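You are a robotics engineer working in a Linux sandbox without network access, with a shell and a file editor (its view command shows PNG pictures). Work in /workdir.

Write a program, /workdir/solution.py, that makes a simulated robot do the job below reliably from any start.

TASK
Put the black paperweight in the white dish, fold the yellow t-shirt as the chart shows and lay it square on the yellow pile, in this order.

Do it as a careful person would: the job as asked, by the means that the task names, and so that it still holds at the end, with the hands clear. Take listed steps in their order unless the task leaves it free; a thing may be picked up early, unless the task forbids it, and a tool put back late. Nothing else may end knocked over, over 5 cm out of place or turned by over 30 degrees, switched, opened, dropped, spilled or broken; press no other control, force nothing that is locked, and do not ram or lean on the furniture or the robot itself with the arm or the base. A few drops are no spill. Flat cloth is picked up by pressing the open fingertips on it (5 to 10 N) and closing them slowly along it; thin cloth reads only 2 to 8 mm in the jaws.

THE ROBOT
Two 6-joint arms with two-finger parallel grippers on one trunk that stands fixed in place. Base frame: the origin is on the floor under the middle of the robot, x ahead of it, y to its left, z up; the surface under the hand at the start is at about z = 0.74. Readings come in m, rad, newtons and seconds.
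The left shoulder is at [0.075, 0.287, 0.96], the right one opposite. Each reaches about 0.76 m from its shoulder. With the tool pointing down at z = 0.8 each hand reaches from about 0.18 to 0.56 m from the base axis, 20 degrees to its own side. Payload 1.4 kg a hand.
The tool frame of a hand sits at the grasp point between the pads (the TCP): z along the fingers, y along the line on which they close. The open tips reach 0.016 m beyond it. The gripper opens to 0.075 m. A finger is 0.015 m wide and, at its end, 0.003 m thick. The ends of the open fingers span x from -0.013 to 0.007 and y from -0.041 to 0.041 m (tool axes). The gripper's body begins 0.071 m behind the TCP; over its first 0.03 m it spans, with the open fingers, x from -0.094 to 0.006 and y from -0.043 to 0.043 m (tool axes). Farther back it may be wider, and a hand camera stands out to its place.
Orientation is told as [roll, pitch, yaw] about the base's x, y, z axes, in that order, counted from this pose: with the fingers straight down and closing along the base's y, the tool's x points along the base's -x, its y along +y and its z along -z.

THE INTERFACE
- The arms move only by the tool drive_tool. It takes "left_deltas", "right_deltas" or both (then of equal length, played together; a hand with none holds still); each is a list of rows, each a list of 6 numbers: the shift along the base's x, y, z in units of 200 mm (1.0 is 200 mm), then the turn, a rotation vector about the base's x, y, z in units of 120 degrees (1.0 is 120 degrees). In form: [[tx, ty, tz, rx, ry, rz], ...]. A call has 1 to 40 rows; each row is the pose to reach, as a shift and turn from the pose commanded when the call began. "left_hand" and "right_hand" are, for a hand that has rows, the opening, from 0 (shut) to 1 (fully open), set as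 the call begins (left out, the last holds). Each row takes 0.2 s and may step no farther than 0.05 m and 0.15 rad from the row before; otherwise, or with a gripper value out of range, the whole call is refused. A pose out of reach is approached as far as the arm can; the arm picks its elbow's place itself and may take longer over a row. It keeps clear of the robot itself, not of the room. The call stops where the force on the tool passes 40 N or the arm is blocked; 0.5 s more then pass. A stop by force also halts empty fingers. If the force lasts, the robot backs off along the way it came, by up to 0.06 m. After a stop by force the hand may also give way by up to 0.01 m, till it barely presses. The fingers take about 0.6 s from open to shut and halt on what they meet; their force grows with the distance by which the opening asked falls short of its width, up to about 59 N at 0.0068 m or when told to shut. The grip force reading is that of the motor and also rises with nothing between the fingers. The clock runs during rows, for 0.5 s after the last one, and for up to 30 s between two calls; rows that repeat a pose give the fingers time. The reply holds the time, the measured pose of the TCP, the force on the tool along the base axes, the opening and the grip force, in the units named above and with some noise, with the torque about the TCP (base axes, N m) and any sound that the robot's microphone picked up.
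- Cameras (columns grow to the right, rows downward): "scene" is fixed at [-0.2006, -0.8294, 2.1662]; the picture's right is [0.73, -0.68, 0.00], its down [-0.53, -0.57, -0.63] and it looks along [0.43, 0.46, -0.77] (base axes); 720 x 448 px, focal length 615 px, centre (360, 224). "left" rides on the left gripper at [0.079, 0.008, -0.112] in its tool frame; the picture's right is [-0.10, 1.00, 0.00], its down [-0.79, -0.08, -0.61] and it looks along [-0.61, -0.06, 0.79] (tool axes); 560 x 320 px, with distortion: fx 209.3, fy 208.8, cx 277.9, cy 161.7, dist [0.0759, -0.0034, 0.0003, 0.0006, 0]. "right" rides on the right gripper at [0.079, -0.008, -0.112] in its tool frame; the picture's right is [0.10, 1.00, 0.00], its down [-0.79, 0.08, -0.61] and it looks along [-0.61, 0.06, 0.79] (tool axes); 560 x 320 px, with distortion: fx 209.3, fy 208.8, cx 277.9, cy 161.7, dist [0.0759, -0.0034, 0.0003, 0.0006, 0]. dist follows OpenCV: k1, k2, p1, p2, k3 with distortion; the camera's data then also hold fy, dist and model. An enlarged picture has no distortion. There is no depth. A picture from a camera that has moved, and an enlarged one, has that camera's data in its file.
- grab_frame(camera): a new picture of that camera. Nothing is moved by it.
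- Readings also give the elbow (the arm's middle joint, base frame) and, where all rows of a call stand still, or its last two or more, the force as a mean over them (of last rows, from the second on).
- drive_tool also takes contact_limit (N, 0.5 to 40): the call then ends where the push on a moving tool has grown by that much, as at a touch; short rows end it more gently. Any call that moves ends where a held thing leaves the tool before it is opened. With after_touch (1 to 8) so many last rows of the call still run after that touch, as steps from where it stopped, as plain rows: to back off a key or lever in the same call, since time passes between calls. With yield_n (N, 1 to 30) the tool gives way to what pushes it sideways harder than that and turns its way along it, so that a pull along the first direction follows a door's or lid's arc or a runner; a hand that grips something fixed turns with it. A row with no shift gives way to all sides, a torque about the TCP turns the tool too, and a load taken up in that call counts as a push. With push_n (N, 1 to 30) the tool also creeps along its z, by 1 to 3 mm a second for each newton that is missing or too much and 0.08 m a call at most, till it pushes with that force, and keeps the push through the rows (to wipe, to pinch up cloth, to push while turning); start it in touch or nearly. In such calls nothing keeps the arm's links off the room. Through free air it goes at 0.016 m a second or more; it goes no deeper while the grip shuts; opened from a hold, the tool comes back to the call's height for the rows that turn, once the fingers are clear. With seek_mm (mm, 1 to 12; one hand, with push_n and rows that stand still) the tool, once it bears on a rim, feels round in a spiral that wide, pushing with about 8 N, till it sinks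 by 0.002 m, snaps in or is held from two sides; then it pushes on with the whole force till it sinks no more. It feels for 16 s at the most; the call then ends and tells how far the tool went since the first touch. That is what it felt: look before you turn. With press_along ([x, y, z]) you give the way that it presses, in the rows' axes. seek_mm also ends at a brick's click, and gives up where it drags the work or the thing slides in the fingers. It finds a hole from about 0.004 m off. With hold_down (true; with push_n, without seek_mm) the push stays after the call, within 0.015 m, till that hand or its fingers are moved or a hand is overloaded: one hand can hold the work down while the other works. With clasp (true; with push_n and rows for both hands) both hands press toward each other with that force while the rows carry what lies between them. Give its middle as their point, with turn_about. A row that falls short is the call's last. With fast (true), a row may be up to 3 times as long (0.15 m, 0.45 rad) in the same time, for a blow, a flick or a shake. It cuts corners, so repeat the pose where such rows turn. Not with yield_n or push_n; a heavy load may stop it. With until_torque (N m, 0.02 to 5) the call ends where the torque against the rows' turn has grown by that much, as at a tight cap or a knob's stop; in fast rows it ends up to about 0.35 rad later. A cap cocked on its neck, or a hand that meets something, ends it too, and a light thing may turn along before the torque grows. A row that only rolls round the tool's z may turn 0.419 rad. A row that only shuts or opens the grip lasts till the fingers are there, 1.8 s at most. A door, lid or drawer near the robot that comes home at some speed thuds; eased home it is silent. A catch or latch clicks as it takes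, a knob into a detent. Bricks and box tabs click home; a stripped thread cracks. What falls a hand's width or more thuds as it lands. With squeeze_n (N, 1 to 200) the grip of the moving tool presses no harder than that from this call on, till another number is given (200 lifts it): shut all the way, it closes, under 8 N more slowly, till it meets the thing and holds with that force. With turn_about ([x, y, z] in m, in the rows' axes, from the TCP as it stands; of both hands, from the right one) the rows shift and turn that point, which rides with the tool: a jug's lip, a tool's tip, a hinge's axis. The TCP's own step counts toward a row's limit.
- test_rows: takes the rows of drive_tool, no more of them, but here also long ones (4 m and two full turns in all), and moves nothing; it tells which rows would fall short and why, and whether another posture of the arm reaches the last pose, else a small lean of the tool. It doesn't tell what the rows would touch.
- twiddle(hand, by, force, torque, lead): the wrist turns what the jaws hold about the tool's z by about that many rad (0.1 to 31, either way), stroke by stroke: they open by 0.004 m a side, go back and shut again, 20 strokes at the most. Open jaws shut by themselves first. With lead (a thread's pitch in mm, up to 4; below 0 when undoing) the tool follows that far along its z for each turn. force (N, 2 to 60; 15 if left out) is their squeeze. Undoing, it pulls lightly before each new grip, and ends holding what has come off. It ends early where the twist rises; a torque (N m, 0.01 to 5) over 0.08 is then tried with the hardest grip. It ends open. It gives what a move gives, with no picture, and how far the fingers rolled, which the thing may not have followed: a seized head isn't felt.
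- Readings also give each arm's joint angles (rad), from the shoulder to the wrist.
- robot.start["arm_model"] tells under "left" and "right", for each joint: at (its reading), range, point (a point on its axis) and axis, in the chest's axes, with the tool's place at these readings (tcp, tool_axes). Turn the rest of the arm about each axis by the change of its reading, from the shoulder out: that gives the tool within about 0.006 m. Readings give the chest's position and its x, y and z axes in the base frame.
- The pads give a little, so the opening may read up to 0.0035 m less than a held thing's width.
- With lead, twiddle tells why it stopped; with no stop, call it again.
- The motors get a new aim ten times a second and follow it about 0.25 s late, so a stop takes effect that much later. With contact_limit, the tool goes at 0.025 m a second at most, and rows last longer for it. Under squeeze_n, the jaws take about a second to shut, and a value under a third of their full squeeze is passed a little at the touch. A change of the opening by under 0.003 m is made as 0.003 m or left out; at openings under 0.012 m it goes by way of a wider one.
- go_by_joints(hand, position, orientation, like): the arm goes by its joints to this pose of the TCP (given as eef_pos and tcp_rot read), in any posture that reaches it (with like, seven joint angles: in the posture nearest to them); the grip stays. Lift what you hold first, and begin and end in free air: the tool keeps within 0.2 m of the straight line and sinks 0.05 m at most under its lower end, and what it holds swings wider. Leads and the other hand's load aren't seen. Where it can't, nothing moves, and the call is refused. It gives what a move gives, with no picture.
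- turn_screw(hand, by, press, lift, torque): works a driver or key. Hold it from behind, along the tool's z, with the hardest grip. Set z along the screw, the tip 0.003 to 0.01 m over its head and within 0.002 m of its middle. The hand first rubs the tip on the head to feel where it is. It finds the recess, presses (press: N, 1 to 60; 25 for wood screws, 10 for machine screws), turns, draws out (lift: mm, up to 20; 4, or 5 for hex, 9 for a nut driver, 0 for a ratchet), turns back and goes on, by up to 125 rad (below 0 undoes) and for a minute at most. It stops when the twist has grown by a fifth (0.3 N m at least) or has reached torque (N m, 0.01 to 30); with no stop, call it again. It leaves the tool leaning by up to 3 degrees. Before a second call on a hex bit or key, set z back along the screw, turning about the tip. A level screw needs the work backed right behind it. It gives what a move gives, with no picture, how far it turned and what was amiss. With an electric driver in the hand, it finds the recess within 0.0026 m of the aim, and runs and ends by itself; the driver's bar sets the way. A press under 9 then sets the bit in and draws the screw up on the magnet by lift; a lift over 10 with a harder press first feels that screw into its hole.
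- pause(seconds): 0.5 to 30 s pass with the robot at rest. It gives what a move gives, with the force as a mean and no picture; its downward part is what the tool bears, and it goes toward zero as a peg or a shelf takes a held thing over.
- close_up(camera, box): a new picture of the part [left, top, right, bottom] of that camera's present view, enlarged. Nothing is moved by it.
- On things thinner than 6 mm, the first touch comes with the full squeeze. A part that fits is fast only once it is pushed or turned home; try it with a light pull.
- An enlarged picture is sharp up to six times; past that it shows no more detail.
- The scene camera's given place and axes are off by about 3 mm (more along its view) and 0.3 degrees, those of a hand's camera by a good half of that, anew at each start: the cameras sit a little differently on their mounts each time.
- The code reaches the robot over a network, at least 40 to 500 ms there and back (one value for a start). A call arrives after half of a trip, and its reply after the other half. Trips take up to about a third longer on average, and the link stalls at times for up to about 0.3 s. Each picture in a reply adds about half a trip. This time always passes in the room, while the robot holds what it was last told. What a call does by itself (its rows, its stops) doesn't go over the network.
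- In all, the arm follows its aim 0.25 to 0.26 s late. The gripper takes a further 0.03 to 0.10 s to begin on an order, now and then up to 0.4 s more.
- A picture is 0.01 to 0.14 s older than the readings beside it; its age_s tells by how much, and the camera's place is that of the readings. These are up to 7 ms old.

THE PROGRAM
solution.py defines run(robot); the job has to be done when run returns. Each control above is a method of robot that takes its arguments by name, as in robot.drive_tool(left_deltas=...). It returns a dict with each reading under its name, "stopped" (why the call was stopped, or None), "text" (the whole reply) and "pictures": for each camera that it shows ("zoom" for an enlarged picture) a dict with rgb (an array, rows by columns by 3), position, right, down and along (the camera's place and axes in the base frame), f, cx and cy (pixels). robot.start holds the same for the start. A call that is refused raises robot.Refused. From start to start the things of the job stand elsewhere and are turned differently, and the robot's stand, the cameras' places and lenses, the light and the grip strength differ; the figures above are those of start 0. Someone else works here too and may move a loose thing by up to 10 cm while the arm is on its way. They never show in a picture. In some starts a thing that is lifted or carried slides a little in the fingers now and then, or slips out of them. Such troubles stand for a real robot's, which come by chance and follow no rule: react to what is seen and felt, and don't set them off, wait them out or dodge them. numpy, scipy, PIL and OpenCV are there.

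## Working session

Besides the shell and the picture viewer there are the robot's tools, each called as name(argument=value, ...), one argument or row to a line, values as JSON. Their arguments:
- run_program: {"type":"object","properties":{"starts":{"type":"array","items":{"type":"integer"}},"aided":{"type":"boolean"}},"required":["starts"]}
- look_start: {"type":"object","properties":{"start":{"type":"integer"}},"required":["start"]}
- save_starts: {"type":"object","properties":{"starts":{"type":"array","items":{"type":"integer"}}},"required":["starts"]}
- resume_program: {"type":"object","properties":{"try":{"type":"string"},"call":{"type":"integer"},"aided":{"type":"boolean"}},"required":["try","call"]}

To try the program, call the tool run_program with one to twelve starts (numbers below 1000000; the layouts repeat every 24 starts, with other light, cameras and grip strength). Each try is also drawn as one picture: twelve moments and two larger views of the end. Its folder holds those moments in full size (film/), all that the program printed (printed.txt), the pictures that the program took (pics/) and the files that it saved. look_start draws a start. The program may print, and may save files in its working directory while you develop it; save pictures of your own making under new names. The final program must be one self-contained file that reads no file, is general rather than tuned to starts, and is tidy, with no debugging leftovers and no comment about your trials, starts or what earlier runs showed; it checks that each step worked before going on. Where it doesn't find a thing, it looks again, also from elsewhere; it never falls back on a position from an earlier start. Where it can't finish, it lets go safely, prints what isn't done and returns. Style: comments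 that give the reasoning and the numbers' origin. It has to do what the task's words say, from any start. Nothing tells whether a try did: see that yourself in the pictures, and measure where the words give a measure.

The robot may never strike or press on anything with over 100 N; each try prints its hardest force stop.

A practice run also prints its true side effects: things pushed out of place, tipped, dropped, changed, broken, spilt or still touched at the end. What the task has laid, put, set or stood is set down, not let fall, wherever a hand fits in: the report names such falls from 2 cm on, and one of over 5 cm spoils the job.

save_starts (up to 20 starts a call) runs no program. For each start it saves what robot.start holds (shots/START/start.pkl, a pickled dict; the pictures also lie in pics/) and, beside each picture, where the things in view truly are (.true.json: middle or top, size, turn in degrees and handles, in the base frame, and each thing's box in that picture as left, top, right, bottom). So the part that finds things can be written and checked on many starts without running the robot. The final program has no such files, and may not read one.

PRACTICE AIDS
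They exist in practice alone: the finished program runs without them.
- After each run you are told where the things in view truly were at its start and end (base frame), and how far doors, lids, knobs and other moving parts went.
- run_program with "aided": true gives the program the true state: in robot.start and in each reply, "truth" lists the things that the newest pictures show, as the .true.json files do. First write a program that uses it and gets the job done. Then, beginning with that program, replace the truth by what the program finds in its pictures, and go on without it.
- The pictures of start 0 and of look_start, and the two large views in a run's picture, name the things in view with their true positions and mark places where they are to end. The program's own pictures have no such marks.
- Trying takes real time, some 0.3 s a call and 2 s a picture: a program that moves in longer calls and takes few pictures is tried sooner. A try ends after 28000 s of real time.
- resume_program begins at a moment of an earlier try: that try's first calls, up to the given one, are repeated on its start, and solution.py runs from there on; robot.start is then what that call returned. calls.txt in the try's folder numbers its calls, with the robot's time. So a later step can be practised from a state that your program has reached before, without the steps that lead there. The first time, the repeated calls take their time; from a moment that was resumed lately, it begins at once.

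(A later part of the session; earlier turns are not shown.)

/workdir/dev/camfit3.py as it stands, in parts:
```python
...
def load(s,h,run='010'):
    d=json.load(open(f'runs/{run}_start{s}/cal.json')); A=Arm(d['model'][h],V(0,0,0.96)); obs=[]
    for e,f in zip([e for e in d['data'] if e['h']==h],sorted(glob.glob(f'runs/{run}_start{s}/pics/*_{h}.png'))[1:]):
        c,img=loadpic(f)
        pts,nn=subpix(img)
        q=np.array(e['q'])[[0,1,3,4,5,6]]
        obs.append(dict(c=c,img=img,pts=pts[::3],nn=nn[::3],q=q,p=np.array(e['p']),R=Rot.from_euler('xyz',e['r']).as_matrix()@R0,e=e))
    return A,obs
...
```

```bash
cd /workdir; cat dev/side2.py dev/e15.py dev/side3.py dev/e16.py dev/late.py dev/grid.py dev/sh.py; ls runs | tail -50
```

```text
def strip_view(b,S,name,u=0.2):
    p=S(u,0.02,0.2); p[0]=min(p[0],0.46)
    b.move({LEFT:b.stretched(LEFT,p,tool_axes(-90,-12))},opening=0.075,rest=1,speed=0.3); w=b.look(LEFT)
    b.top(name,[w],S,marks=[[(0,0.09),(0.43,0.09),(0.43,-0.09),(0,-0.09)]],u=(-0.03,0.47),v=(-0.14,0.14)); return w
def sleeve(b,S,sg,fold=0.092):
    P=b.P; h=LEFT; op=P['op']; m=vec(1,sg)
    tip,low=vec(0.341,0.262),vec(0.249,0.205); t=unit(low-tip); n=vec(-t[1],t[0]); n*=-np.sign(n[1])
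    turn=sg*np.degrees(np.arctan2(n[0],-n[1]))
    for along in np.arange(P['along'],0.09,0.01):
        grip=tip+along*t+P['inside']*n; g=level_grip(b,h,S(*grip*m,0.001),S.yaw+turn)
        if g: break
    p=S(*(grip+[-0.04,0])*m,0.13); d=p-b.arm[h].base; r=np.linalg.norm(d[:2]); p[:2]-=d[:2]/r*max(0,r-0.52)
    b.move({h:b.reachable(h,p,b.arm[h].bearing(p))},opening=0.075,rest=1,speed=0.3)
    A,n1=refit(FLAT_SHIRT,S,[b.look(h)],lambda u,v:(sg*v>0.172)|((sg*v>0)&(u>0.35)))
    b.say('sleeve',sg,round(along,3),'refit',round(n1,2),(A(*grip*m)-S(*grip*m))[:2],round(A.yaw-S.yaw,1))
    g=air(b,h,A(*grip*m,0.001),A.yaw+turn)
    b.move({h:back(g,0.05)},opening=op)
    pinch(b,{h:g},op,{h:(A(*n*m)-A.origin)*op/2})
    G=grip+n*op/2; first=S.local(A(*G*m))*m; r=G[1]-fold; last=vec(G[0],G[1]-2*r+P['slack']); land=0.012+0.004*(sg>0)
    def pose(s,off,lift=0,on=0):
        w=first+s*(last-first)+on*n*[-1,1]+np.array(off)*[1,-1]*min(1,s/P['ramp'])
        z=0.001+lift+np.interp(s,[0,0.1,0.3,0.5,0.7,0.9,1],np.array([0,0.3,0.6,0.68,0.52,0.2,0])*r*P['arc']+np.array([0,0.4,0.8,1,1,1,1])*land)
        return air(b,h,S(*w*m,z),S.yaw+turn*(1-2*s))
    ss=(0,0.1,0.3,0.5,0.7,0.9,1); end=P['end']
    if P['over']:
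        b.move({h:[pose(s,P['over']) for s in ss[:-1]]+[pose(1,P['over'],0.015)]},speed=P['speed'],tag='over')
        b.move({h:[pose(0.85,end,0.015),pose(0.9,end),pose(1,end)]},speed=0.12)
    else: b.move({h:[pose(s,end) for s in ss]},speed=P['speed'],tag='over')
    b.move({h:pose(1,end,on=P['on'])},opening=0.025,speed=0.06)
    b.move({h:pose(1,end,0.05,on=P['on'])})

def run(robot):
    b=Dbg(robot); b.pics=False
    b.P=dict(op=0.03,along=0.02,inside=0.016,slack=0.005,arc=1.0,on=0.035,over=None,end=(0,0),ramp=0.7,speed=0.12)
    b.P.update({1:dict(end=(0.02,0)),2:dict(end=(0.04,0)),3:dict(end=(0.06,0)),11:dict(over=(0.05,0.02),end=(0.01,0)),6:dict(over=(0.07,0.0),end=(0.01,0)),
      25:dict(over=(0.03,0.04),end=(0.01,0)),26:dict(end=(0.04,0),arc=1.3),27:dict(end=(0.04,0),ramp=0.3),30:dict(end=(0.03,0),along=0.04),35:dict(end=(0.03,0),speed=0.24)}.get(b.start,{}))
    S=survey(b); park(b,RIGHT)
    sleeve(b,S,-1); w=strip_view(b,S,'half'); state(b)
    S,n=refit(FLAT_SHIRT,S,[w],lambda u,v:v>-0.04); b.say('S',S.origin,S.yaw,n)
    sleeve(b,S,1); strip_view(b,S,'top'); state(b)
def find_part(S,view,near,sg,angles,reach=0.14):
    points,normals,_=view.outline(*SHIRT_HEIGHTS); w=near(*FLAT_SHIRT.points.T); mp,mn=FLAT_SHIRT.points[w],FLAT_SHIRT.normals[w]; c=mp.mean(0); home=S(*c)[:2]; cands=[]
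    for a in angles:
        F=Frame(0,0,S.yaw+sg*a); ax=np.array([F.u[:2],F.v[:2]]); seen,known=np.nonzero(normals[:,:2]@(mn[::2]@ax).T>0.97)
        pl=points[seen,:2]-(mp[::2][known]-c)@ax-home; e=np.arange(-reach,reach,0.006)
        votes,xs,ys=np.histogram2d(*pl.T,bins=(e,e)); votes=cv2.GaussianBlur(votes,(0,0),1); i,j=np.unravel_index(votes.argmax(),votes.shape)
        T=Frame(*(home+[xs[i]+0.003,ys[j]+0.003]-c@ax),F.yaw); cands.append(refit(FLAT_SHIRT,T,[view],near,gates=(0.012,0.006,0.004)))
    return max(cands,key=lambda c:c[1])
def strip_view(b,S,name,sg=0,u=0.2):
    p=S(u,0.0+0.1*sg,0.2); p[0]=min(p[0],0.46)
    b.move({LEFT:b.stretched(LEFT,p,tool_axes(-90,-20))},opening=0.075,rest=1,speed=0.3); w=b.look(LEFT)
    b.top(name,[w],S,marks=[[(0,0.09),(0.43,0.09),(0.43,-0.09),(0,-0.09)]],u=(-0.03,0.47),v=(-0.14+0.1*sg,0.14+0.1*sg)); return w
def corner(b,S,sg,P):
    h=LEFT; op=P['op']; m=vec(1,sg); a=P['diag']; n=vec(np.sin(np.radians(a)),-np.cos(np.radians(a))); turn=sg*a
    for u in np.arange(P['u'],0.3,0.005):
        grip=vec(u,0.167-P['inside']) if not a else vec(0,0.167)+n*(P['inside']+0.004)
        g=level_grip(b,h,S(*grip*m,0.001),S.yaw+turn)
        if g and g.tip[0]>0.19: break
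    b.move({h:[up(b.goal[h],0.02),air(b,h,g.tip-0.09*g.axes[:,2]*[0.8 if g.axes[0,2]>0 else 0,0.8,1],S.yaw+turn)]},opening=0.075,rest=1,speed=0.25)
    A,n1=refit(FLAT_SHIRT,S,[b.look(h)],lambda u,v:(sg*v>0.03)&(u<0.2))
    b.say('corner',sg,grip,'refit',round(n1,2),(A(*grip*m)-S(*grip*m))[:2],round(A.yaw-S.yaw,1))
    g=air(b,h,A(*grip*m,0.001),A.yaw+turn)
    pinch(b,{h:g},op,{h:(A(*n*m)-A.origin)*op/2})
    G=grip+n*op/2; r=G[1]-P['hemfold']; R=0.262-G[0]; W=2*r-P['slack']; land=0.010
    def pose(s,fwd=None,lift=0,on=0):
        f=(R-np.sqrt(R*R-(s*W)**2)+P['bump']*np.sin(s*np.pi/2) if P['circle'] else P['bump']*np.sin(s*np.pi)+s*P['F']) if fwd is None else fwd
        z=0.001+lift+np.interp(s,[0,0.1,0.3,0.5,0.7,0.9,1],np.array([0,0.3,0.6,0.68,0.52,0.2,0])*r*P['arc']+np.array([0,0.4,0.8,1,1,1,1])*land)
        w=G+[f,-s*W]+on*n*[-1,1]
        return air(b,h,A(*w*m,z),A.yaw+turn*(1-2*s)-sg*(0 if a else P['twist']*s*(fwd is None)))
    F=P['F']
    b.move({h:[pose(s) for s in (0.1,0.3,0.5,0.7,0.9)]+[pose(1,F)]},speed=0.12,tag='over')
    b.move({h:pose(1,F,on=P['on'])},opening=0.025,speed=0.06)
    b.move({h:pose(1,F,0.05,on=P['on'])})
def sleeve(b,S,sg,P,view,fold=0.092):
    h=LEFT; op=P['op']; m=vec(1,sg)
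    tip,low=vec(0.341,0.262),vec(0.249,0.205); t=unit(low-tip); n=vec(-t[1],t[0]); n*=-np.sign(n[1])
    turn=sg*np.degrees(np.arctan2(n[0],-n[1]))
    p=S(*vec(0.25,0.22)*m,0.14); d=p-b.arm[h].base; r=np.linalg.norm(d[:2]); p[:2]-=d[:2]/r*max(0,r-0.5)
    b.move({h:[up(b.goal[h],0.03),b.reachable(h,p,b.arm[h].bearing(p))]},opening=0.075,rest=1,speed=0.3)
    A,n1=find_part(S,b.look(h),lambda u,v:(sg*v>0.19),sg,range(-10,60,7))
    for along in np.arange(P['along'],0.09,0.01):
        grip=tip+along*t+P['inside']*n; g=level_grip(b,h,A(*grip*m,0.001),A.yaw+turn)
        if g: break
    b.say('sleeve',sg,round(along,3),'refit',round(n1,2),(A(*grip*m)-S(*grip*m))[:2],round(A.yaw-S.yaw,1))
    b.move({h:[back(g,0.1),back(g,0.04)]},opening=op)
    pinch(b,{h:g},op,{h:(A(*n*m)-A.origin)*op/2})
    G=grip+n*op/2; first=S.local(A(*G*m))*m; r=G[1]-fold; last=vec(G[0]+P['end'],G[1]-2*r+P['slack']); land=0.012+0.004*(sg>0)
    def pose(s,lift=0,on=0):
        w=first+s*(last-first)+on*n*[-1,1]-[P['sbump']*np.sin(np.pi*s),0]
        z=0.001+lift+np.interp(s,[0,0.1,0.3,0.5,0.7,0.9,1],np.array([0,0.3,0.6,0.68,0.52,0.2,0])*r*P['sarc']+np.array([0,0.4,0.8,1,1,1,1])*land)
        return air(b,h,S(*w*m,z),(A.yaw+turn)*(1-s)+s*(S.yaw-turn))
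    b.move({h:[pose(s) for s in (0.1,0.3,0.5,0.7,0.9,1)]},speed=0.12,tag='over')
    b.move({h:pose(1,on=P['on'])},opening=0.025,speed=0.06)
    b.move({h:pose(1,0.05,on=P['on'])})
def corner_last(b,S,sg,P):
    h=LEFT; op=P['op']; m=vec(1,sg); n=vec(0,-1)
    p=S(0.07,sg*0.14,0.12); p[0]=max(p[0],0.28); b.move({h:[up(b.goal[h],0.03),air(b,h,p,S.yaw)]},opening=0.075,rest=1,speed=0.3)
    A,n1=find_part(S,b.look(h),lambda u,v:(sg*v>0.11)&(u<0.06),-sg,range(-10,50,7)); grip=vec(0.02,0.167-P['inside'])
    b.say('corner',sg,'refit',round(n1,2),(A(*grip*m)-S(*grip*m))[:2],round(A.yaw-S.yaw,1))
    g=air(b,h,A(*grip*m,0.001),A.yaw); b.move({h:up(g,0.05)},opening=op)
    pinch(b,{h:g},op,{h:(A(*n*m)-A.origin)*op/2})
    first=S.local(A(*(grip+n*op/2)*m))*m
    pose=lambda u,v,z,k=1: air(b,h,S(u,sg*v,z),A.yaw+k*(S.yaw-A.yaw))
    b.move({h:[pose(first[0]-0.02,first[1],0.025,0.3),pose(0.03,0.125,0.05,0.7),pose(0.02,0.09,0.058),pose(0.015,0.06,0.035),pose(0.01,0.047,0.012)]},speed=0.12)
    b.move({h:pose(0.01,0.005,0.011)},opening=0.025,speed=0.06); b.move({h:pose(0.01,0.005,0.06)})

def run(robot):
    b=Dbg(robot); b.pics=False
    P=dict(op=0.03,along=0.02,inside=0.016,slack=0.005,arc=0.9,sarc=0.9,on=0.04,end=0.0,sbump=0,u=0.02,diag=0,hemfold=0.09,bump=0.0,F=0,twist=0,circle=0,last=0)
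    P.update({3:dict(u=0.09),6:dict(u=0.13),27:dict(u=0.17,bump=-0.025),30:dict(u=0.09,sbump=-0.03),25:dict(last=1,sbump=-0.025),9:dict(last=1,end=0.02),
       26:dict(circle=1,F=0.02,bump=0.01,sbump=-0.04,end=0.015),35:dict(u=0.13,bump=-0.02,arc=0.6)}.get(b.start,{}))
    S=survey(b); b.move({RIGHT:[b.reachable(RIGHT,vec(0.3,-0.45,0.95),-20)]},speed=0.3)
    for sg in (-1,1):
        if P['last']: sleeve(b,S,sg,P,None); strip_view(b,S,'a',sg); corner_last(b,S,sg,P)
        else: corner(b,S,sg,P); strip_view(b,S,'a',sg); sleeve(b,S,sg,P,None)
        w=strip_view(b,S,'b'); state(b)
        if sg<0: S,n=refit(FLAT_SHIRT,S,[w],lambda u,v:v>-0.04); b.say('S',S.origin,S.yaw,n)

def tshirt(b):
    b.call('grab_frame',camera='scene'); return b.tr['yellow t-shirt']
def side_grip(b,h,p,yaw,tilt):
    return b.stretched(h,p,tool_axes(yaw,tilt))
def hem_fold(b,hands,spread,height=0.21):
    t=tshirt(b); c=np.array(t['own_corners']); N=np.array(t['neck']); H=(c[0]+c[1])/2
    S=Frame(H[0],H[1],bearing(N-H)); op=0.032; b.say('strip',S.origin,S.yaw,np.linalg.norm((N-H)[:2]))
    def pose(h,F,u,z):
        p=F(u,SIDE[h]*spread,z); return side_grip(b,h,p,F.yaw-SIDE[h]*90,35 if spread else 0)
    g={h:touching(S(0.016,SIDE[h]*spread,0.003),pose(h,S,0.016,0.003).axes) for h in hands}
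    b.move({h:up(p,0.07) for h,p in g.items()},opening=op,tag='hover')
    pinch(b,g,op,{h:S.u*op/2 for h in hands})
    L=Frame(0.25,S.origin[1]-0.11,S.yaw+15)
    b.move({h:[pose(h,S,0.03,0.03),pose(h,Frame(0.26,S.origin[1]-0.09,S.yaw+10),0,0.12),pose(h,L,0,height)] for h in hands},speed=0.12,tag='lifted')
    b.zoom(S(0.15,0,0.08),0.22)
    t=tshirt(b); N=np.array(t['neck']); b.say('neck',N)
    E=Frame(N[0],N[1],bearing(N-L.origin))
    b.move({h:[pose(h,E,-0.21,0.2),pose(h,E,-0.13,0.125)] for h in hands},speed=0.12,tag='mid')
    b.zoom(S(0.15,0,0.08),0.22)
    b.move({h:[pose(h,E,-0.07,0.06),pose(h,E,-0.035,0.028)] for h in hands},speed=0.1,tag='end')
    b.move({h:pose(h,E,0.0,0.026) for h in hands},opening=0.025,speed=0.06)
    b.move({h:pose(h,E,0.0,0.09) for h in hands})
    b.zoom(E(-0.1,0),0.17); state(b)
    return E
def watch(b,p):
    q=vec(np.clip(p[0],0.3,0.48),max(p[1]+0.27,0.05),0.9)
    b.move({LEFT:b.reachable(LEFT,q,bearing(p-q),25)},opening=0.075,speed=0.3)
def snap(b,name,p=None,h=LEFT,half=0.17):
    p=b.aim_at if p is None else p
    tip,tool=b.where(h)[:2]; c=tip+tool@vec(0.082,0.008*SIDE[h],-0.128); d=tool.T@(p-c); sg=SIDE[h]
    R=np.array([[-0.10*sg,1,0],[-0.79,-0.08*sg,-0.61],[-0.61,-0.06*sg,0.79]]); d=R@d; u,v,w=278+209*d[0]/d[2],162+209*d[1]/d[2],209*half/d[2]
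    b.save(name,b.call('close_up',camera=h,box=[int(max(0,u-w)),int(max(0,v-w*4/7)),int(min(560,u+w)),int(min(320,v+w*4/7))])['pictures']['zoom']['rgb'][::-1,::-1])
def side_cam(b,Q):
    b.aim_at=Q(0,0,0.07); b.move({LEFT:b.reachable(LEFT,Q(0.0,0.26,0.012),-92,44)},opening=0.075,speed=0.3)
def turn_over(b,E):
    t=tshirt(b); N=np.array(t['neck']); E=Frame(N[0],N[1],E.yaw); op=0.04
    pile=b.tr['folded yellow t-shirt']; C=np.array(pile['centre']); Q=Frame(C[0],C[1],pile['yaw']+90); b.say(pile)
    b.move({LEFT:b.reachable(LEFT,vec(0.35,0.4,0.92),-30)},speed=0.3)
    g=b.stretched(RIGHT,E(-0.014,0,0.002),tool_axes(E.yaw+90)); g=touching(g.tip,g.axes); b.say('reach',b.arm[RIGHT].reaches(g),np.degrees(np.arccos(-g.axes[2,2])))
    b.move({RIGHT:up(g,0.07)},opening=op,tag='hover')
    b.move({RIGHT:up(g,0.03)})
    pinch(b,{RIGHT:g},op,{RIGHT:-E.u*op/2})
    def pose(p,yaw): return side_grip(b,RIGHT,p,yaw,0)
    b.move({RIGHT:[pose(E(-0.05,0,0.06),E.yaw+90),pose(E(-0.13,0,0.17),E.yaw+90),pose(E(-0.18,-0.05,0.25),E.yaw+90)]},speed=0.12,tag='hang')
    b.zoom(E(-0.15,0,0.12),0.2); snap(b,'hang')
    T=0.042
    b.move({RIGHT:[pose((E(-0.18,-0.05,0.27)+Q(-0.1,0,0.27))/2,0),pose(Q(-0.10,0,T+0.225),Q.yaw-90)]},speed=0.2,rest=2,tag='turned')
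    watch(b,C); b.zoom(Q(0,0,0.15),0.22); snap(b,'turned')
    b.move({RIGHT:[pose(Q(-0.10,0,T+0.19),Q.yaw-90),pose(Q(-0.02,0,T+0.12),Q.yaw-90)]},speed=0.1,tag='mid')
    b.zoom(Q(0,0,0.1),0.2); snap(b,'mid')
    b.move({RIGHT:[pose(Q(0.05,0,T+0.06),Q.yaw-90),pose(Q(0.085,0,T+0.022),Q.yaw-90)]},speed=0.1,tag='end')
    snap(b,'end')
    b.move({RIGHT:pose(Q(0.12,0,T+0.02),Q.yaw-90)},opening=0.03,speed=0.06)
    b.move({RIGHT:pose(Q(0.125,0,T+0.1),Q.yaw-90)}); snap(b,'free')
    b.move({RIGHT:b.reachable(RIGHT,Q(0.0,0,0.25),0)},opening=0.075,rest=1)
    b.top('pile',[b.look(RIGHT)],Q,u=(-0.18,0.18),v=(-0.16,0.16),z=0.055,marks=[[(-.1145,-.0945),(-.1145,.0945),(.1145,.0945),(.1145,-.0945)]]); b.zoom(Q(0,0,0.05),0.15); state(b)
def package_frame(b):
    t=tshirt(b); c=np.array(t['corners']); N=np.array(t['neck']); d=np.linalg.norm((c-N)[:,:2],axis=1); o=np.argsort(d)
    near=c[o[2:]].mean(0); far=c[o[:2]].mean(0); return Frame(near[0],near[1],bearing(far-near))
def pile_frame(b):
    pile=b.tr['folded yellow t-shirt']; C=np.array(pile['centre']); return Frame(C[0],C[1],pile['yaw']+90)
def final_look(b,Q):
    b.move({RIGHT:b.reachable(RIGHT,Q(-0.03,0,0.22),0)},opening=0.075,rest=1)
    b.top('pile',[b.look(RIGHT)],Q,u=(-0.18,0.18),v=(-0.16,0.16),z=0.065,marks=[[(-.1145,-.0945),(-.1145,.0945),(.1145,.0945),(.1145,-.0945)]])
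    b.move({RIGHT:b.reachable(RIGHT,vec(0.4,0.02,0.9),30),LEFT:b.reachable(LEFT,vec(0.35,0.35,0.92),-30)},speed=0.3); b.zoom(Q(0,0,0.05),0.12); state(b)
def turn_fold(b,op=0.045,centre=0.016,roll=0,force=6):
    F=package_frame(b); Q=pile_frame(b); b.say('F',F.origin,F.yaw,'Q',Q.origin,Q.yaw)
    b.move({LEFT:b.reachable(LEFT,vec(0.35,0.4,0.92),-30),RIGHT:b.stretched(RIGHT,F(centre,0,0.1),tool_axes(F.yaw+90))},speed=0.3,opening=op)
    g=b.stretched(RIGHT,F(centre,0,0.003),tool_axes(F.yaw+90))
    b.move({RIGHT:up(g,0.04)})
    pinch(b,{RIGHT:g},op,{RIGHT:F.u*op/2},force)
    def pose(p,yaw,roll=0): return b.stretched(RIGHT,p,tool_axes(yaw,0,roll))
    b.move({RIGHT:[pose(F(0.06,0,0.06),F.yaw+90),pose(F(0.1,0,0.16),F.yaw+90),pose(F(0.12,-0.03,0.27),F.yaw+90)]},speed=0.12,tag='hang')
    b.zoom(F(0.1,0,0.15),0.2)
    T=0.042
    b.move({RIGHT:[pose((F(0.12,-0.03,0.29)+Q(0.15,0,0.29))/2,0),pose(Q(0.19,0,T+0.23),Q.yaw-90)]},speed=0.2,rest=2,tag='turned')
    side_cam(b,Q)
    b.move({RIGHT:[pose(Q(0.19,0,T+0.19),Q.yaw-90),pose(Q(0.11,0,T+0.18),Q.yaw-90)]},speed=0.1,tag='mid'); snap(b,'a')
    b.move({RIGHT:[pose(Q(0.04,0,T+0.155),Q.yaw-90)]},speed=0.1,tag='mid'); snap(b,'b')
    b.move({RIGHT:[pose(Q(-0.02,0,T+0.115),Q.yaw-90)]},speed=0.1,tag='mid')
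    b.zoom(Q(0,0,0.1),0.2); snap(b,'c')
    b.move({RIGHT:[pose(Q(-0.07,0,T+0.065),Q.yaw-90,-roll/2),pose(Q(-0.095,0,T+0.028),Q.yaw-90,-roll)]},speed=0.1,tag='end')
    snap(b,'end')
    b.move({RIGHT:pose(Q(-0.11,0,T+0.023),Q.yaw-90,-roll)},opening=0.04,speed=0.06)
    b.move({RIGHT:pose(Q(-0.11,0,T+0.1),Q.yaw-90,-roll)}); snap(b,'free')
    final_look(b,Q)
import sys,glob,cv2,numpy as np,os
# usage: grid.py run 'pattern' height [starts...]  : one row per start
run,pat,H=sys.argv[1],sys.argv[2].split(','),int(sys.argv[3]); W=1900
ds=[f'/workdir/runs/{run}_start{s}' for s in sys.argv[4:]] or sorted(glob.glob(f'/workdir/runs/{run}_*'))
ims=[]
for d in ds:
    for f in sorted(sum((glob.glob(d+'/'+p) for p in pat),[])):
        im=cv2.imread(f); s=H/im.shape[0]; im=cv2.resize(im,None,fx=s,fy=s,interpolation=cv2.INTER_AREA)[:H]
        t=d.split('start')[-1]+':'+os.path.basename(f)[:-4]
        cv2.putText(im,t,(3,14),0,0.5,(255,255,255),3);cv2.putText(im,t,(3,14),0,0.5,(0,0,200),1); ims.append(im)
rows=[];cur=[]
for im in ims:
    if sum(i.shape[1] for i in cur)+im.shape[1]>W: rows.append(cur);cur=[]
    cur.append(im)
rows.append(cur); w=max(sum(i.shape[1] for i in r) for r in rows); out=np.zeros((H*len(rows),w,3),np.uint8)
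for k,r in enumerate(rows):
    x=0
    for im in r: out[k*H:k*H+im.shape[0],x:x+im.shape[1]]=im; x+=im.shape[1]
cv2.imwrite('/tmp/sheet.png',out); print(out.shape,len(ims))
import cv2,glob,numpy as np,sys
# usage: sh.py rundir height pat1,pat2 [slice]
d='/workdir/runs/'+sys.argv[1]; H=int(sys.argv[2]); fs=sum((sorted(glob.glob(d+'/'+p)) for p in sys.argv[3].split(',')),[])
if len(sys.argv)>4: fs=eval('fs['+sys.argv[4]+']')
rows=[[]]
for f in fs:
    im=cv2.imread(f); im=cv2.resize(im,(im.shape[1]*H//im.shape[0],H),interpolation=cv2.INTER_AREA if H<im.shape[0] else cv2.INTER_CUBIC)
    cv2.putText(im,f.split('/')[-1][:-4],(3,14),0,0.5,(0,0,220),1)
    if sum(i.shape[1] for i in rows[-1])+im.shape[1]>1700: rows.append([])
    rows[-1].append(im)
rows=[np.hstack(r) for r in rows]; w=max(r.shape[1] for r in rows)
cv2.imwrite('/tmp/sheet.png',np.vstack([np.pad(r,((0,0),(0,w-r.shape[1]),(0,0))) for r in rows]))
014_start27
014_start5
014_start7
015_start1
015_start2
015_start24
015_start27
015_start5
015_start7
016_start1
016_start2
016_start24
016_start27
016_start29
016_start5
016_start7
017_start24
018_start24
018_start5
018_start7
019_start24
020_start24
021_start24
022_start24
023_start1
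023_start11
023_start2
023_start25
023_start26
023_start27
023_start3
023_start30
023_start35
023_start6
024_start10
024_start24
024_start27
024_start3
024_start30
024_start4
024_start6
024_start9
025_start25
025_start26
025_start27
025_start3
025_start30
025_start35
025_start6
025_start9
```

```bash
cd /workdir; ls runs/023_start25 runs/025_start9; python3 dev/grid.py 023 '*half.png' 500; which gcc g++ cc clang; python3 -c "import numba" ; python3 -c "import mujoco"
```

```text
runs/023_start25:
026_half.png
039_top.png
cal.json
calls.txt
film
film.png
log.txt
pics
printed.txt
solution.py

runs/025_start9:
025_a.png
037_b.png
049_a.png
061_b.png
cal.json
calls.txt
film
film.png
log.txt
pics
printed.txt
solution.py
(1000, 1680, 3) 10which: no gcc in (/usr/local/sbin:/usr/local/bin:/usr/sbin:/usr/bin:/sbin:/bin)
which: no g++ in (/usr/local/sbin:/usr/local/bin:/usr/sbin:/usr/bin:/sbin:/bin)
which: no cc in (/usr/local/sbin:/usr/local/bin:/usr/sbin:/usr/bin:/sbin:/bin)
which: no clang in (/usr/local/sbin:/usr/local/bin:/usr/sbin:/usr/bin:/sbin:/bin)
Traceback (most recent call last):
  File "<string>", line 1, in <module>
    import numba
ModuleNotFoundError: No module named 'numba'
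```

View /tmp/sheet.png

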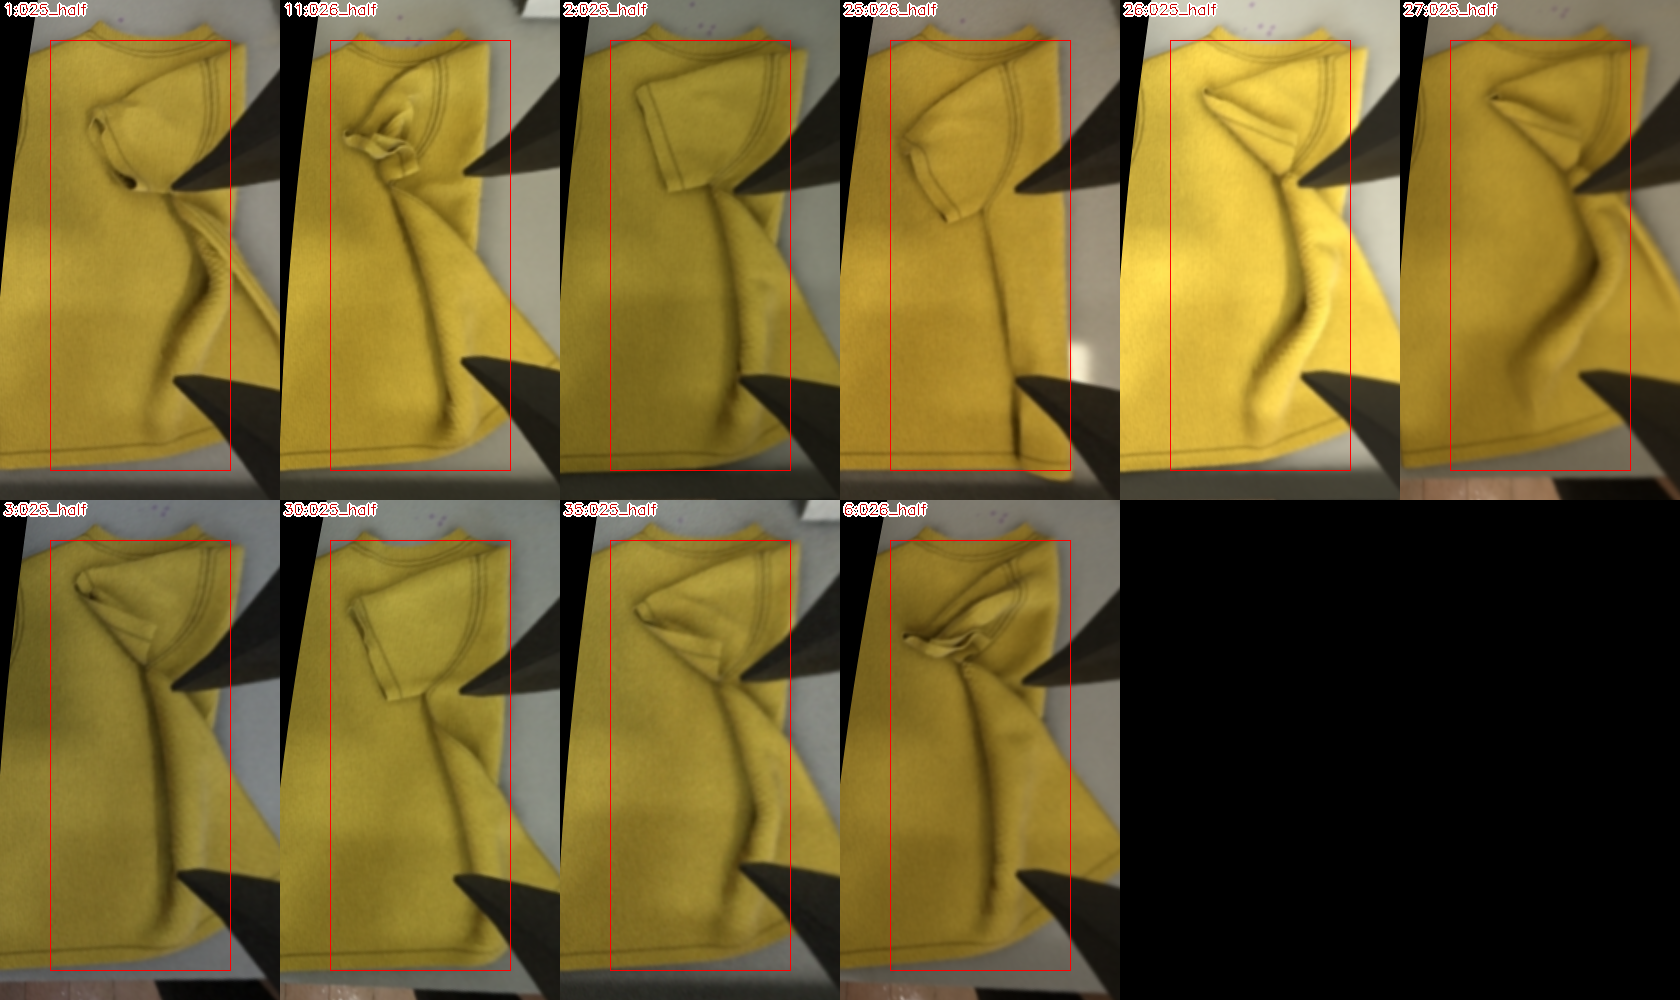

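```bash
cd /workdir; python3 -c "import mujoco; print(mujoco.__version__)"; nproc; free -g | head -2; cat runs/023_start25/log.txt | cut -c1-220; cat runs/025_start9/log.txt | cut -c1-220
```

```text
3.10.0
2
               total        used        free      shared  buff/cache   available
Mem:               3           0           3           0           0           3
[1] v1       t=4 w=5 l [0.381 0.24  0.939] e=[ 1  0 -1] 0d F=[ 3 -3  1] o=74.9 | r [ 0.361 -0.14   0.94 ] e=[1 0 0] 0d F=[-2 -2  0] o=74.9
shirt [-3.9  0.4  0.2] [299, 187, 256, 287, 212, 241, 223, 236]
sleeve -1 0.02 refit 0.84 [ 0.0194 -0.0213] -0.8
[17] low      t=25 w=47 l [ 0.558 -0.134  0.774] e=[  5 -11  17] 3d F=[-5  4  1] o=30.4
[18] press    t=27 w=79 l [ 0.549 -0.126  0.744] e=[-4 -2 -1] 1d F=[ 1 -2 10] o=30.4
[20] pinch    t=30 w=166 l [ 0.555 -0.118  0.746] e=[-5 -7  1] 1d F=[ 2 -4  6] o=2.2
[21] over     t=35 w=257 l [0.558 0.217 0.76 ] e=[-8  1 -8] 2d F=[ 6  0 -1] o=1.6
{'own_corners': [[0.207, 0.082, 0.746], [0.196, 0.302, 0.742], [0.543, 0.389, 0.742], [0.526, 0.223, 0.746]], 'neck': [0.629, 0.144, 0.742], 'top_z': 0.766, 'corners': [[0.2, 0.057, 0.751], [0.627, 0.068, 0.75], [0.543, 
S [0.1933 0.1356 0.74  ] 0.17010113301056115 0.3837953091684435
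sleeve 1 0.02 refit 0.9 [0.0047 0.0013] 0.1
[30] low      t=51 w=336 l [0.526 0.373 0.754] e=[-4 -3  1] 1d F=[0 0 1] o=30.4
[31] press    t=52 w=346 l [0.53  0.375 0.739] e=[ 0 -1 -2] 0d F=[4 0 9] o=30.4
[33] pinch    t=55 w=395 l [0.531 0.371 0.739] e=[-7  8 -2] 2d F=[1 2 8] o=2.6
[34] over     t=60 w=465 l [0.57  0.059 0.777] e=[0 3 3] 1d F=[ 4 -1  0] o=2.6
{'own_corners': [[0.214, 0.1, 0.746], [0.292, 0.301, 0.751], [0.54, 0.062, 0.759], [0.529, 0.19, 0.761]], 'neck': [0.627, 0.143, 0.742], 'top_z': 0.782, 'corners': [[0.622, 0.064, 0.748], [0.644, 0.197, 0.742], [0.292, 0
[1] v1       t=4 w=4 l [0.379 0.239 0.939] e=[-1 -1 -1] 0d F=[ 3 -2  0] o=75.0 | r [ 0.359 -0.14   0.938] e=[-1  0 -2] 0d F=[-2 -2 -1] o=75.0
shirt [-1.6  3.3 -0.3] [324, 169, 261, 420, 215, 306, 240, 252]
sleeve -1 0.02 refit 0.89 [-0.0034 -0.0041] -3.3
[17] low      t=25 w=40 l [ 0.579 -0.111  0.759] e=[ 0 -5  1] 1d F=[-5  4  0] o=30.3
[18] press    t=27 w=56 l [ 0.576 -0.109  0.745] e=[-4 -3 -1] 1d F=[ 2 -2 10] o=30.3
[20] pinch    t=30 w=104 l [ 0.582 -0.102  0.747] e=[-6 -8  2] 2d F=[ 4 -4  6] o=2.4
[21] over     t=34 w=168 l [0.609 0.18  0.753] e=[-3  0 -2] 1d F=[-5  2  0] o=2.0
corner -1 refit 0.64 [0.0027 0.0842] 0.1
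[29] low      t=48 w=211 l [0.26  0.078 0.75 ] e=[-7  5 -3] 2d F=[ 0 -1  1] o=29.8
   !![30] left hand out of reach, approached as far as the arm can: row 3 (row 3: the arm would meet the robot's body; short by 0.009 m and 0.035 rad)
[30] press    t=49 w=224 l [0.264 0.074 0.744] e=[-4  1  3] 1d F=[-1  0  5] o=29.8
[32] pinch    t=52 w=259 l [0.266 0.08  0.744] e=[-2 -7  3] 2d F=[ 0 -2  8] o=5.1
{'own_corners': [[0.245, 0.136, 0.747], [0.218, 0.264, 0.744], [0.547, 0.379, 0.741], [0.568, 0.186, 0.749]], 'neck': [0.651, 0.133, 0.742], 'top_z': 0.776, 'corners': [[0.242, 0.071, 0.742], [0.648, 0.041, 0.744], [0.54
S [0.2217 0.1036 0.74  ] 2.0258365634732214 0.3049040511727079
   !![38] left hand out of reach, approached as far as the arm can: row 1 (row 1: joint 4 at its end (1 is at the shoulder); short by 0.011 m and 0.0 rad)
sleeve 1 0.02 refit 0.42 [ 0.0638 -0.114 ] -7.5
[41] low      t=68 w=336 l [0.621 0.241 0.77 ] e=[ 4 -2 14] 1d F=[-3 -1  0] o=29.6
[42] press    t=69 w=342 l [0.6   0.243 0.737] e=[-16   1  -6] 5d F=[1 0 6] o=29.6
   !![43] left hand out of reach, approached as far as the arm can: row 1 (row 1: the arm can't take that pose from this posture; short by 0.008 m and 0.017 rad)
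[44] pinch    t=72 w=384 l [0.604 0.239 0.74 ] e=[-19  10  -3] 4d F=[ 2 -1 17] o=2.7
[45] over     t=76 w=433 l [0.577 0.09  0.749] e=[-13  14 -11] 4d F=[-6  3  4] o=2.7
corner 1 refit 1.0 [0.0639 0.0119] -14.3
[53] low      t=89 w=482 l [0.277 0.272 0.742] e=[-23   5 -11] 5d F=[ 0 -1 10] o=29.9
[54] press    t=90 w=493 l [0.277 0.272 0.74 ] e=[-23   5  -1] 5d F=[ 0  0 27] o=29.9
[56] pinch    t=92 w=515 l [0.274 0.26  0.74 ] e=[-23   8  -1] 5d F=[-1  1 25] o=2.0
{'own_corners': [[0.243, 0.096, 0.746], [0.216, 0.131, 0.754], [0.562, 0.224, 0.741], [0.552, 0.125, 0.756]], 'neck': [0.638, 0.113, 0.743], 'top_z': 0.783, 'corners': [[0.236, 0.035, 0.752], [0.638, 0.021, 0.743], [0.55
```

```bash
cd /workdir; grep -n "P.update" -A2 runs/024_start6/solution.py | cut -c1-400; grep -n "    P=dict" runs/024_start6/solution.py; python3 dev/grid.py 024 '*_a.png,*_b.png' 430 6 9 27 24
```

```text
670:    P.update({3:dict(twist=30),6:dict(F=0.02),27:dict(F=0.0),30:dict(diag=45),4:dict(diag=45,F=0.015),10:dict(u=0.05,F=0.02),9:dict(u=0.05,twist=30),24:dict(F=0.02,bump=0.03,sbump=0.02)}.get(b.start,{}))
671-    S=survey(b); park(b,RIGHT)
672-    for sg in (-1,1):
669:    P=dict(op=0.03,along=0.02,inside=0.016,slack=0.005,arc=0.8,sarc=0.8,on=0.04,end=0.0,sbump=0,u=0.02,diag=0,hemfold=0.09,bump=0.01,F=None,twist=0)
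(1290, 1687, 3) 16
```

View /tmp/sheet.png

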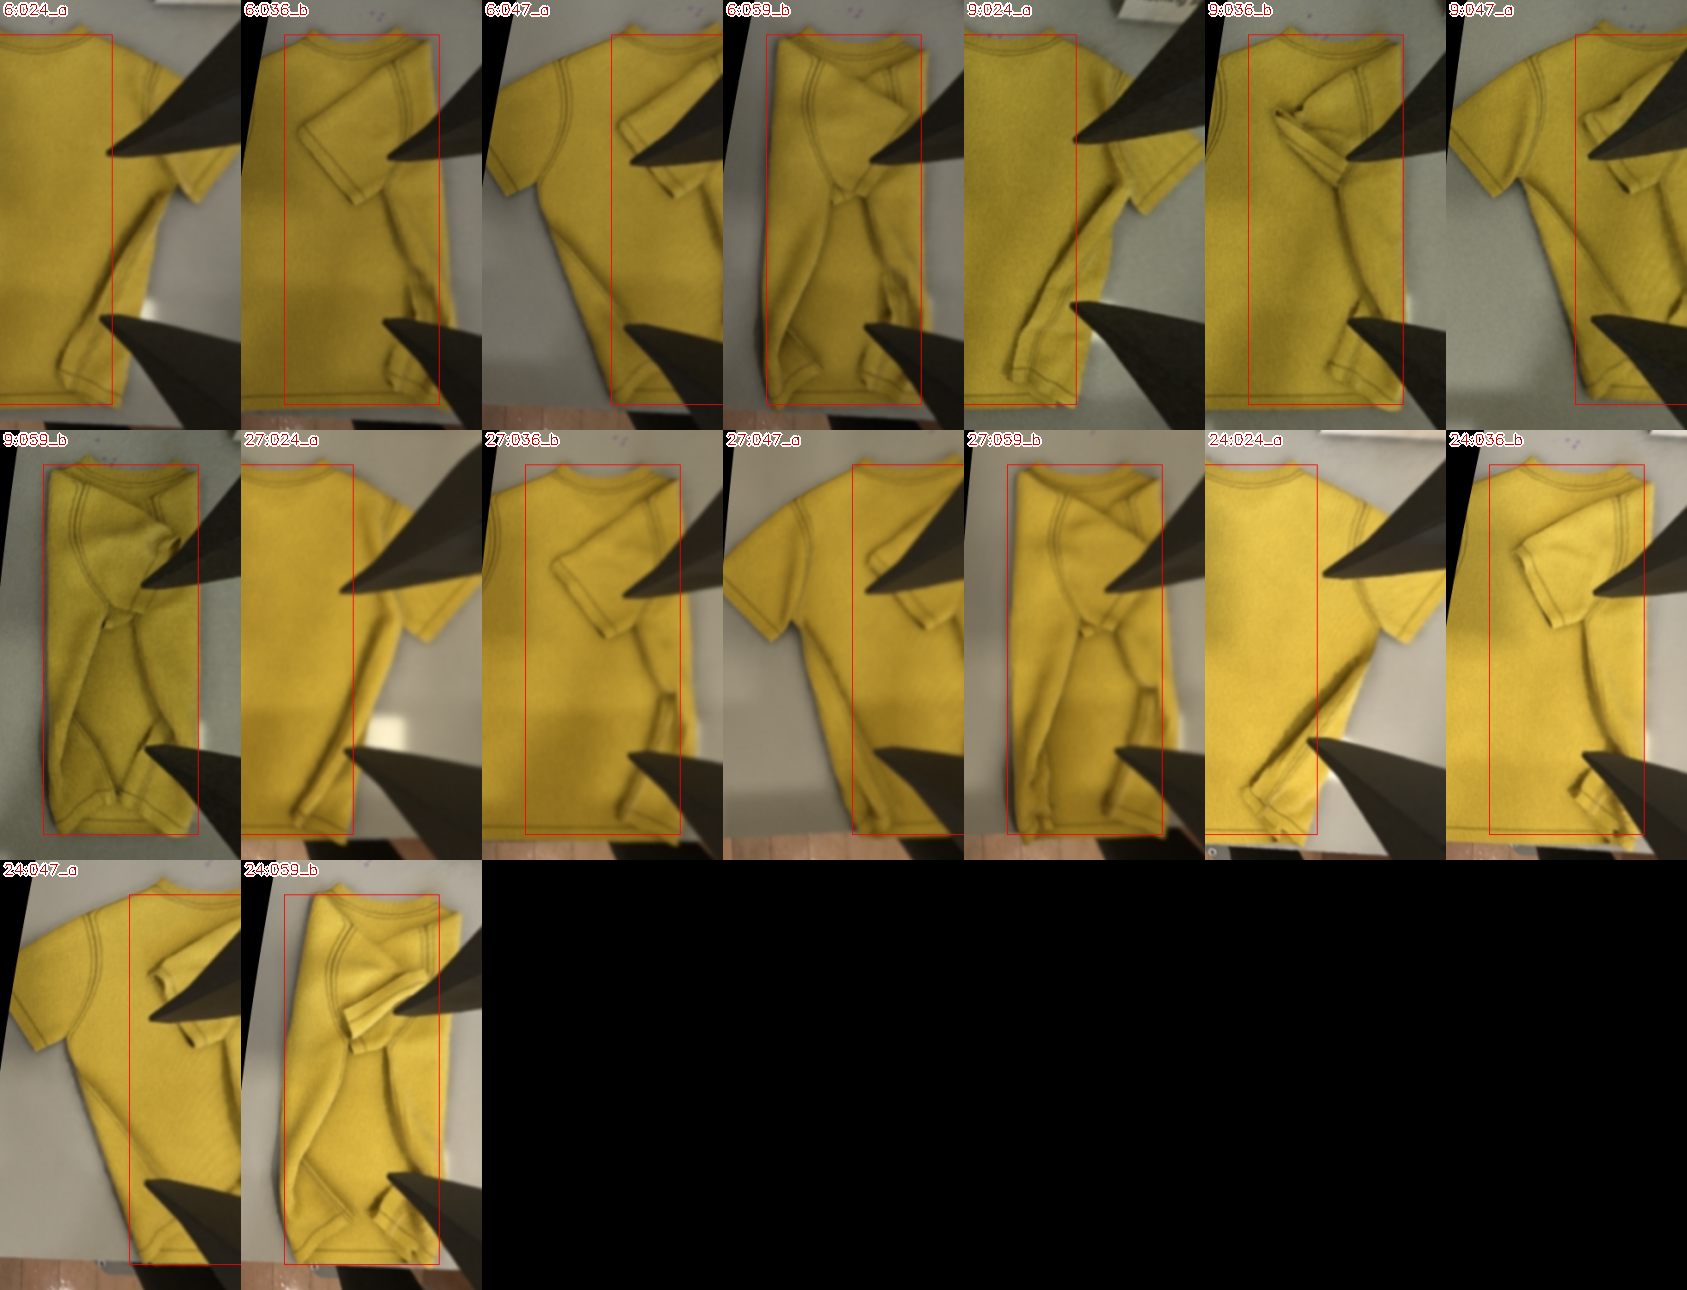

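```bash
cd /workdir; cat dev/off.py; cat dev/e12.py dev/an12.py | cut -c1-260; python3 - <<'E'
import json,glob,numpy as np
np.set_printoptions(precision=3,suppress=True,linewidth=200)
for s in range(12):
    T={}
    for f in glob.glob(f'shots/{s}/**/*.true.json',recursive=True):
        d=json.load(open(f)); d=d if isinstance(d,list) else d.get('things',d)
        for o in d: T.setdefault(o['name'],o)
    if s==0: print(list(T)); print(T['folding chart'])
    c=T.get('folding chart'); t=T['yellow t-shirt']; oc=np.array(t['own_corners']); h=(oc[0]+oc[1])/2
    print(s,h[:2],'chart',c and (np.array(c['centre'])[:2]-[h[0],0],c['size'],c['yaw']),[ (k,np.array(o.get('centre',[0,0]))[:2]-[h[0],0]) for k,o in T.items() if k not in('folding chart','yellow t-shirt','folded yellow t-shirt','white dish','black paperweight')])
E
```

```text
import sys,json,glob,pickle,time
sys.path.insert(0,'/workdir/dev')
from core import *
np.set_printoptions(precision=4, suppress=True, linewidth=170)
def truth(s,name):
    for c in ('scene','left','right'):
        r=[o for o in json.load(open(f'/workdir/shots/{s}/pics/000_{c}.true.json'))['things'] if o['name']==name]
        if r: return max(r,key=lambda o:o.get('centre',[0,0,0])[2])
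def true_shirt(T):
    c=np.array(T['own_corners']); o=(c[0]+c[1])/2; return Frame(o[0],o[1],bearing((c[2]+c[3])/2-o))
def loadpic(f):
    c={k:(np.array(v) if isinstance(v,list) else v) for k,v in json.load(open(f[:-4]+'.json')).items()}; c['rgb']=cv2.imread(f)[...,::-1].copy(); return c
def views010(s):
    d=json.load(open(f'/workdir/runs/010_start{s}/cal.json')); V={}
    for h in SIDE:
        A=Arm(h,d['model'][h],vec(0,0,0.96)); V[h]=[]
        for e,f in zip([e for e in d['data'] if e['h']==h],sorted(glob.glob(f'/workdir/runs/010_start{s}/pics/*_{h}.png'))[1:]):
            V[h].append(View(loadpic(f),A,np.array(e['q'])[A.joints],np.array(e['p']),Rotation.from_euler('xyz',e['r']).as_matrix()@FINGERS_DOWN))
    return V
def run(robot):
    b=Dbg(robot); rng=np.random.default_rng(b.start+100); out=[]
    b.move({LEFT:b.reachable(LEFT,vec(0.3,0.22,0.86),-90,35),RIGHT:b.reachable(RIGHT,vec(0.3,0.0,0.86),90,35)},rest=2,tag='v1',opening=0.032)
    t0=time.time()
    for k in range(900):
        if time.time()-t0>300: break
        for h in SIDE: b.arm[h].error=rng.normal(size=12)*Arm.USUAL_ERROR
        P=dict(x=rng.uniform(0.185,0.28),yc=rng.uniform(0.02,0.18),sp=rng.uniform(0.045,0.075))
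        args={}
        for h,sg in SIDE.items():
            P[h[0]+'yaw']=yaw=rng.uniform(75,135); P[h[0]+'tilt']=tilt=rng.uniform(22,47); P[h[0]+'roll']=roll=rng.choice([0,rng.uniform(0,20)])
            tcp,tool=b.command[h]; rows=[]; q=b.angles(h); worst=0
            for x,z in [(0.29,0.84),(P['x'],0.742)]:
                q,m=b.arm[h].solve(touching(vec(x,P['yc']+sg*P['sp'],z),tool_axes(-sg*yaw,tilt,-sg*roll)),q); worst=max(worst,m); p,ax,_=b.arm[h].read_pose(q)
                rows.append(np.r_[(p-tcp)/0.2,turn_between(tool,ax)/np.radians(120)].tolist())
            args[h+'_deltas']=rows; P[h[0]+'miss']=float(worst); P[h[0]+'q']=q.tolist()
        try: r=robot.test_rows(**args)
        except Exception as e: b.say('ref',e); continue
        out.append(dict(P,text=r['text']))
    json.dump(out,open('col.json','w')); print(len(out))
import json,re,glob,collections,numpy as np,sys
D=[r for f in glob.glob(f'runs/{sys.argv[1]}_*/col.json') for r in json.load(open(f))]
for r in D:
    r['why']=[(h,int(i),('arm' if 'other arm' in w else 'body' if 'body' in w else w[:25]),float(s)) for h,i,w,s in re.findall(r'(left|right) hand would fall short: row [^(]*\(row (\d+): ([^;]*); short by ([\d.]+)',r['text'])]
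print(len(D),collections.Counter(w[:3] for r in D for w in r['why']).most_common(14))
def table(d,y,a,ea,b,eb):
    A=np.array([r[a] for r in d]);B=np.array([r[b] for r in d]);y=np.array(y,float)
    print('  rows',a,ea,'cols',b,eb)
    for lo,hi in zip(ea,ea[1:]): print('   ',lo,' '.join(f"{y[(A>=lo)&(A<hi)&(B>=l)&(B<h)].mean():.2f}" if ((A>=lo)&(A<hi)&(B>=l)&(B<h)).any() else ' -- ' for l,h in zip(eb,eb[1:])))
X=[.185,.2,.215,.23,.245,.26,.28]
for h in ('left','right'):
    k=h[0]
    d=[r for r in D if r[k+'roll']==0]
    print(h,'unreachable'); table(d,[r[k+'miss']>0.003 for r in d],'x',X,k+'yaw',[75,85,95,105,115,125,135])
    d=[r for r in D if r[k+'miss']<0.003 and not any(w[2]=='arm' or w[1]==1 for w in r['why'])]
    for name,dd in (('roll0',[r for r in d if r[k+'roll']==0]),('roll>10',[r for r in d if r[k+'roll']>10])):
        y=[any(w[0]==h and w[2]=='body' for w in r['why']) for r in dd]
        print(h,'body',name,len(dd)); table(dd,y,'x',X,k+'yaw',[75,85,95,105,115,125,135])
    table(d,[any(w[0]==h and w[2]=='body' for w in r['why']) for r in d],'x',X,k+'tilt',[22,30,38,47])
d=[r for r in D if max(r['lmiss'],r['rmiss'])<0.003]
for r in d: r['mt']=(r['ltilt']+r['rtilt'])/2; r['my']=(r['lyaw']+r['ryaw'])/2
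y=[any(w[2]=='arm' for w in r['why']) for r in d]
print('arm'); table(d,y,'sp',[.045,.05,.055,.06,.065,.075],'mt',[22,28,32,36,40,47])
['black paperweight', 'tee dish', 'yellow t-shirt', 'folded yellow t-shirt', 'white dish']Traceback (most recent call last):
  File "<stdin>", line 8, in <module>
KeyError: 'folding chart'
```

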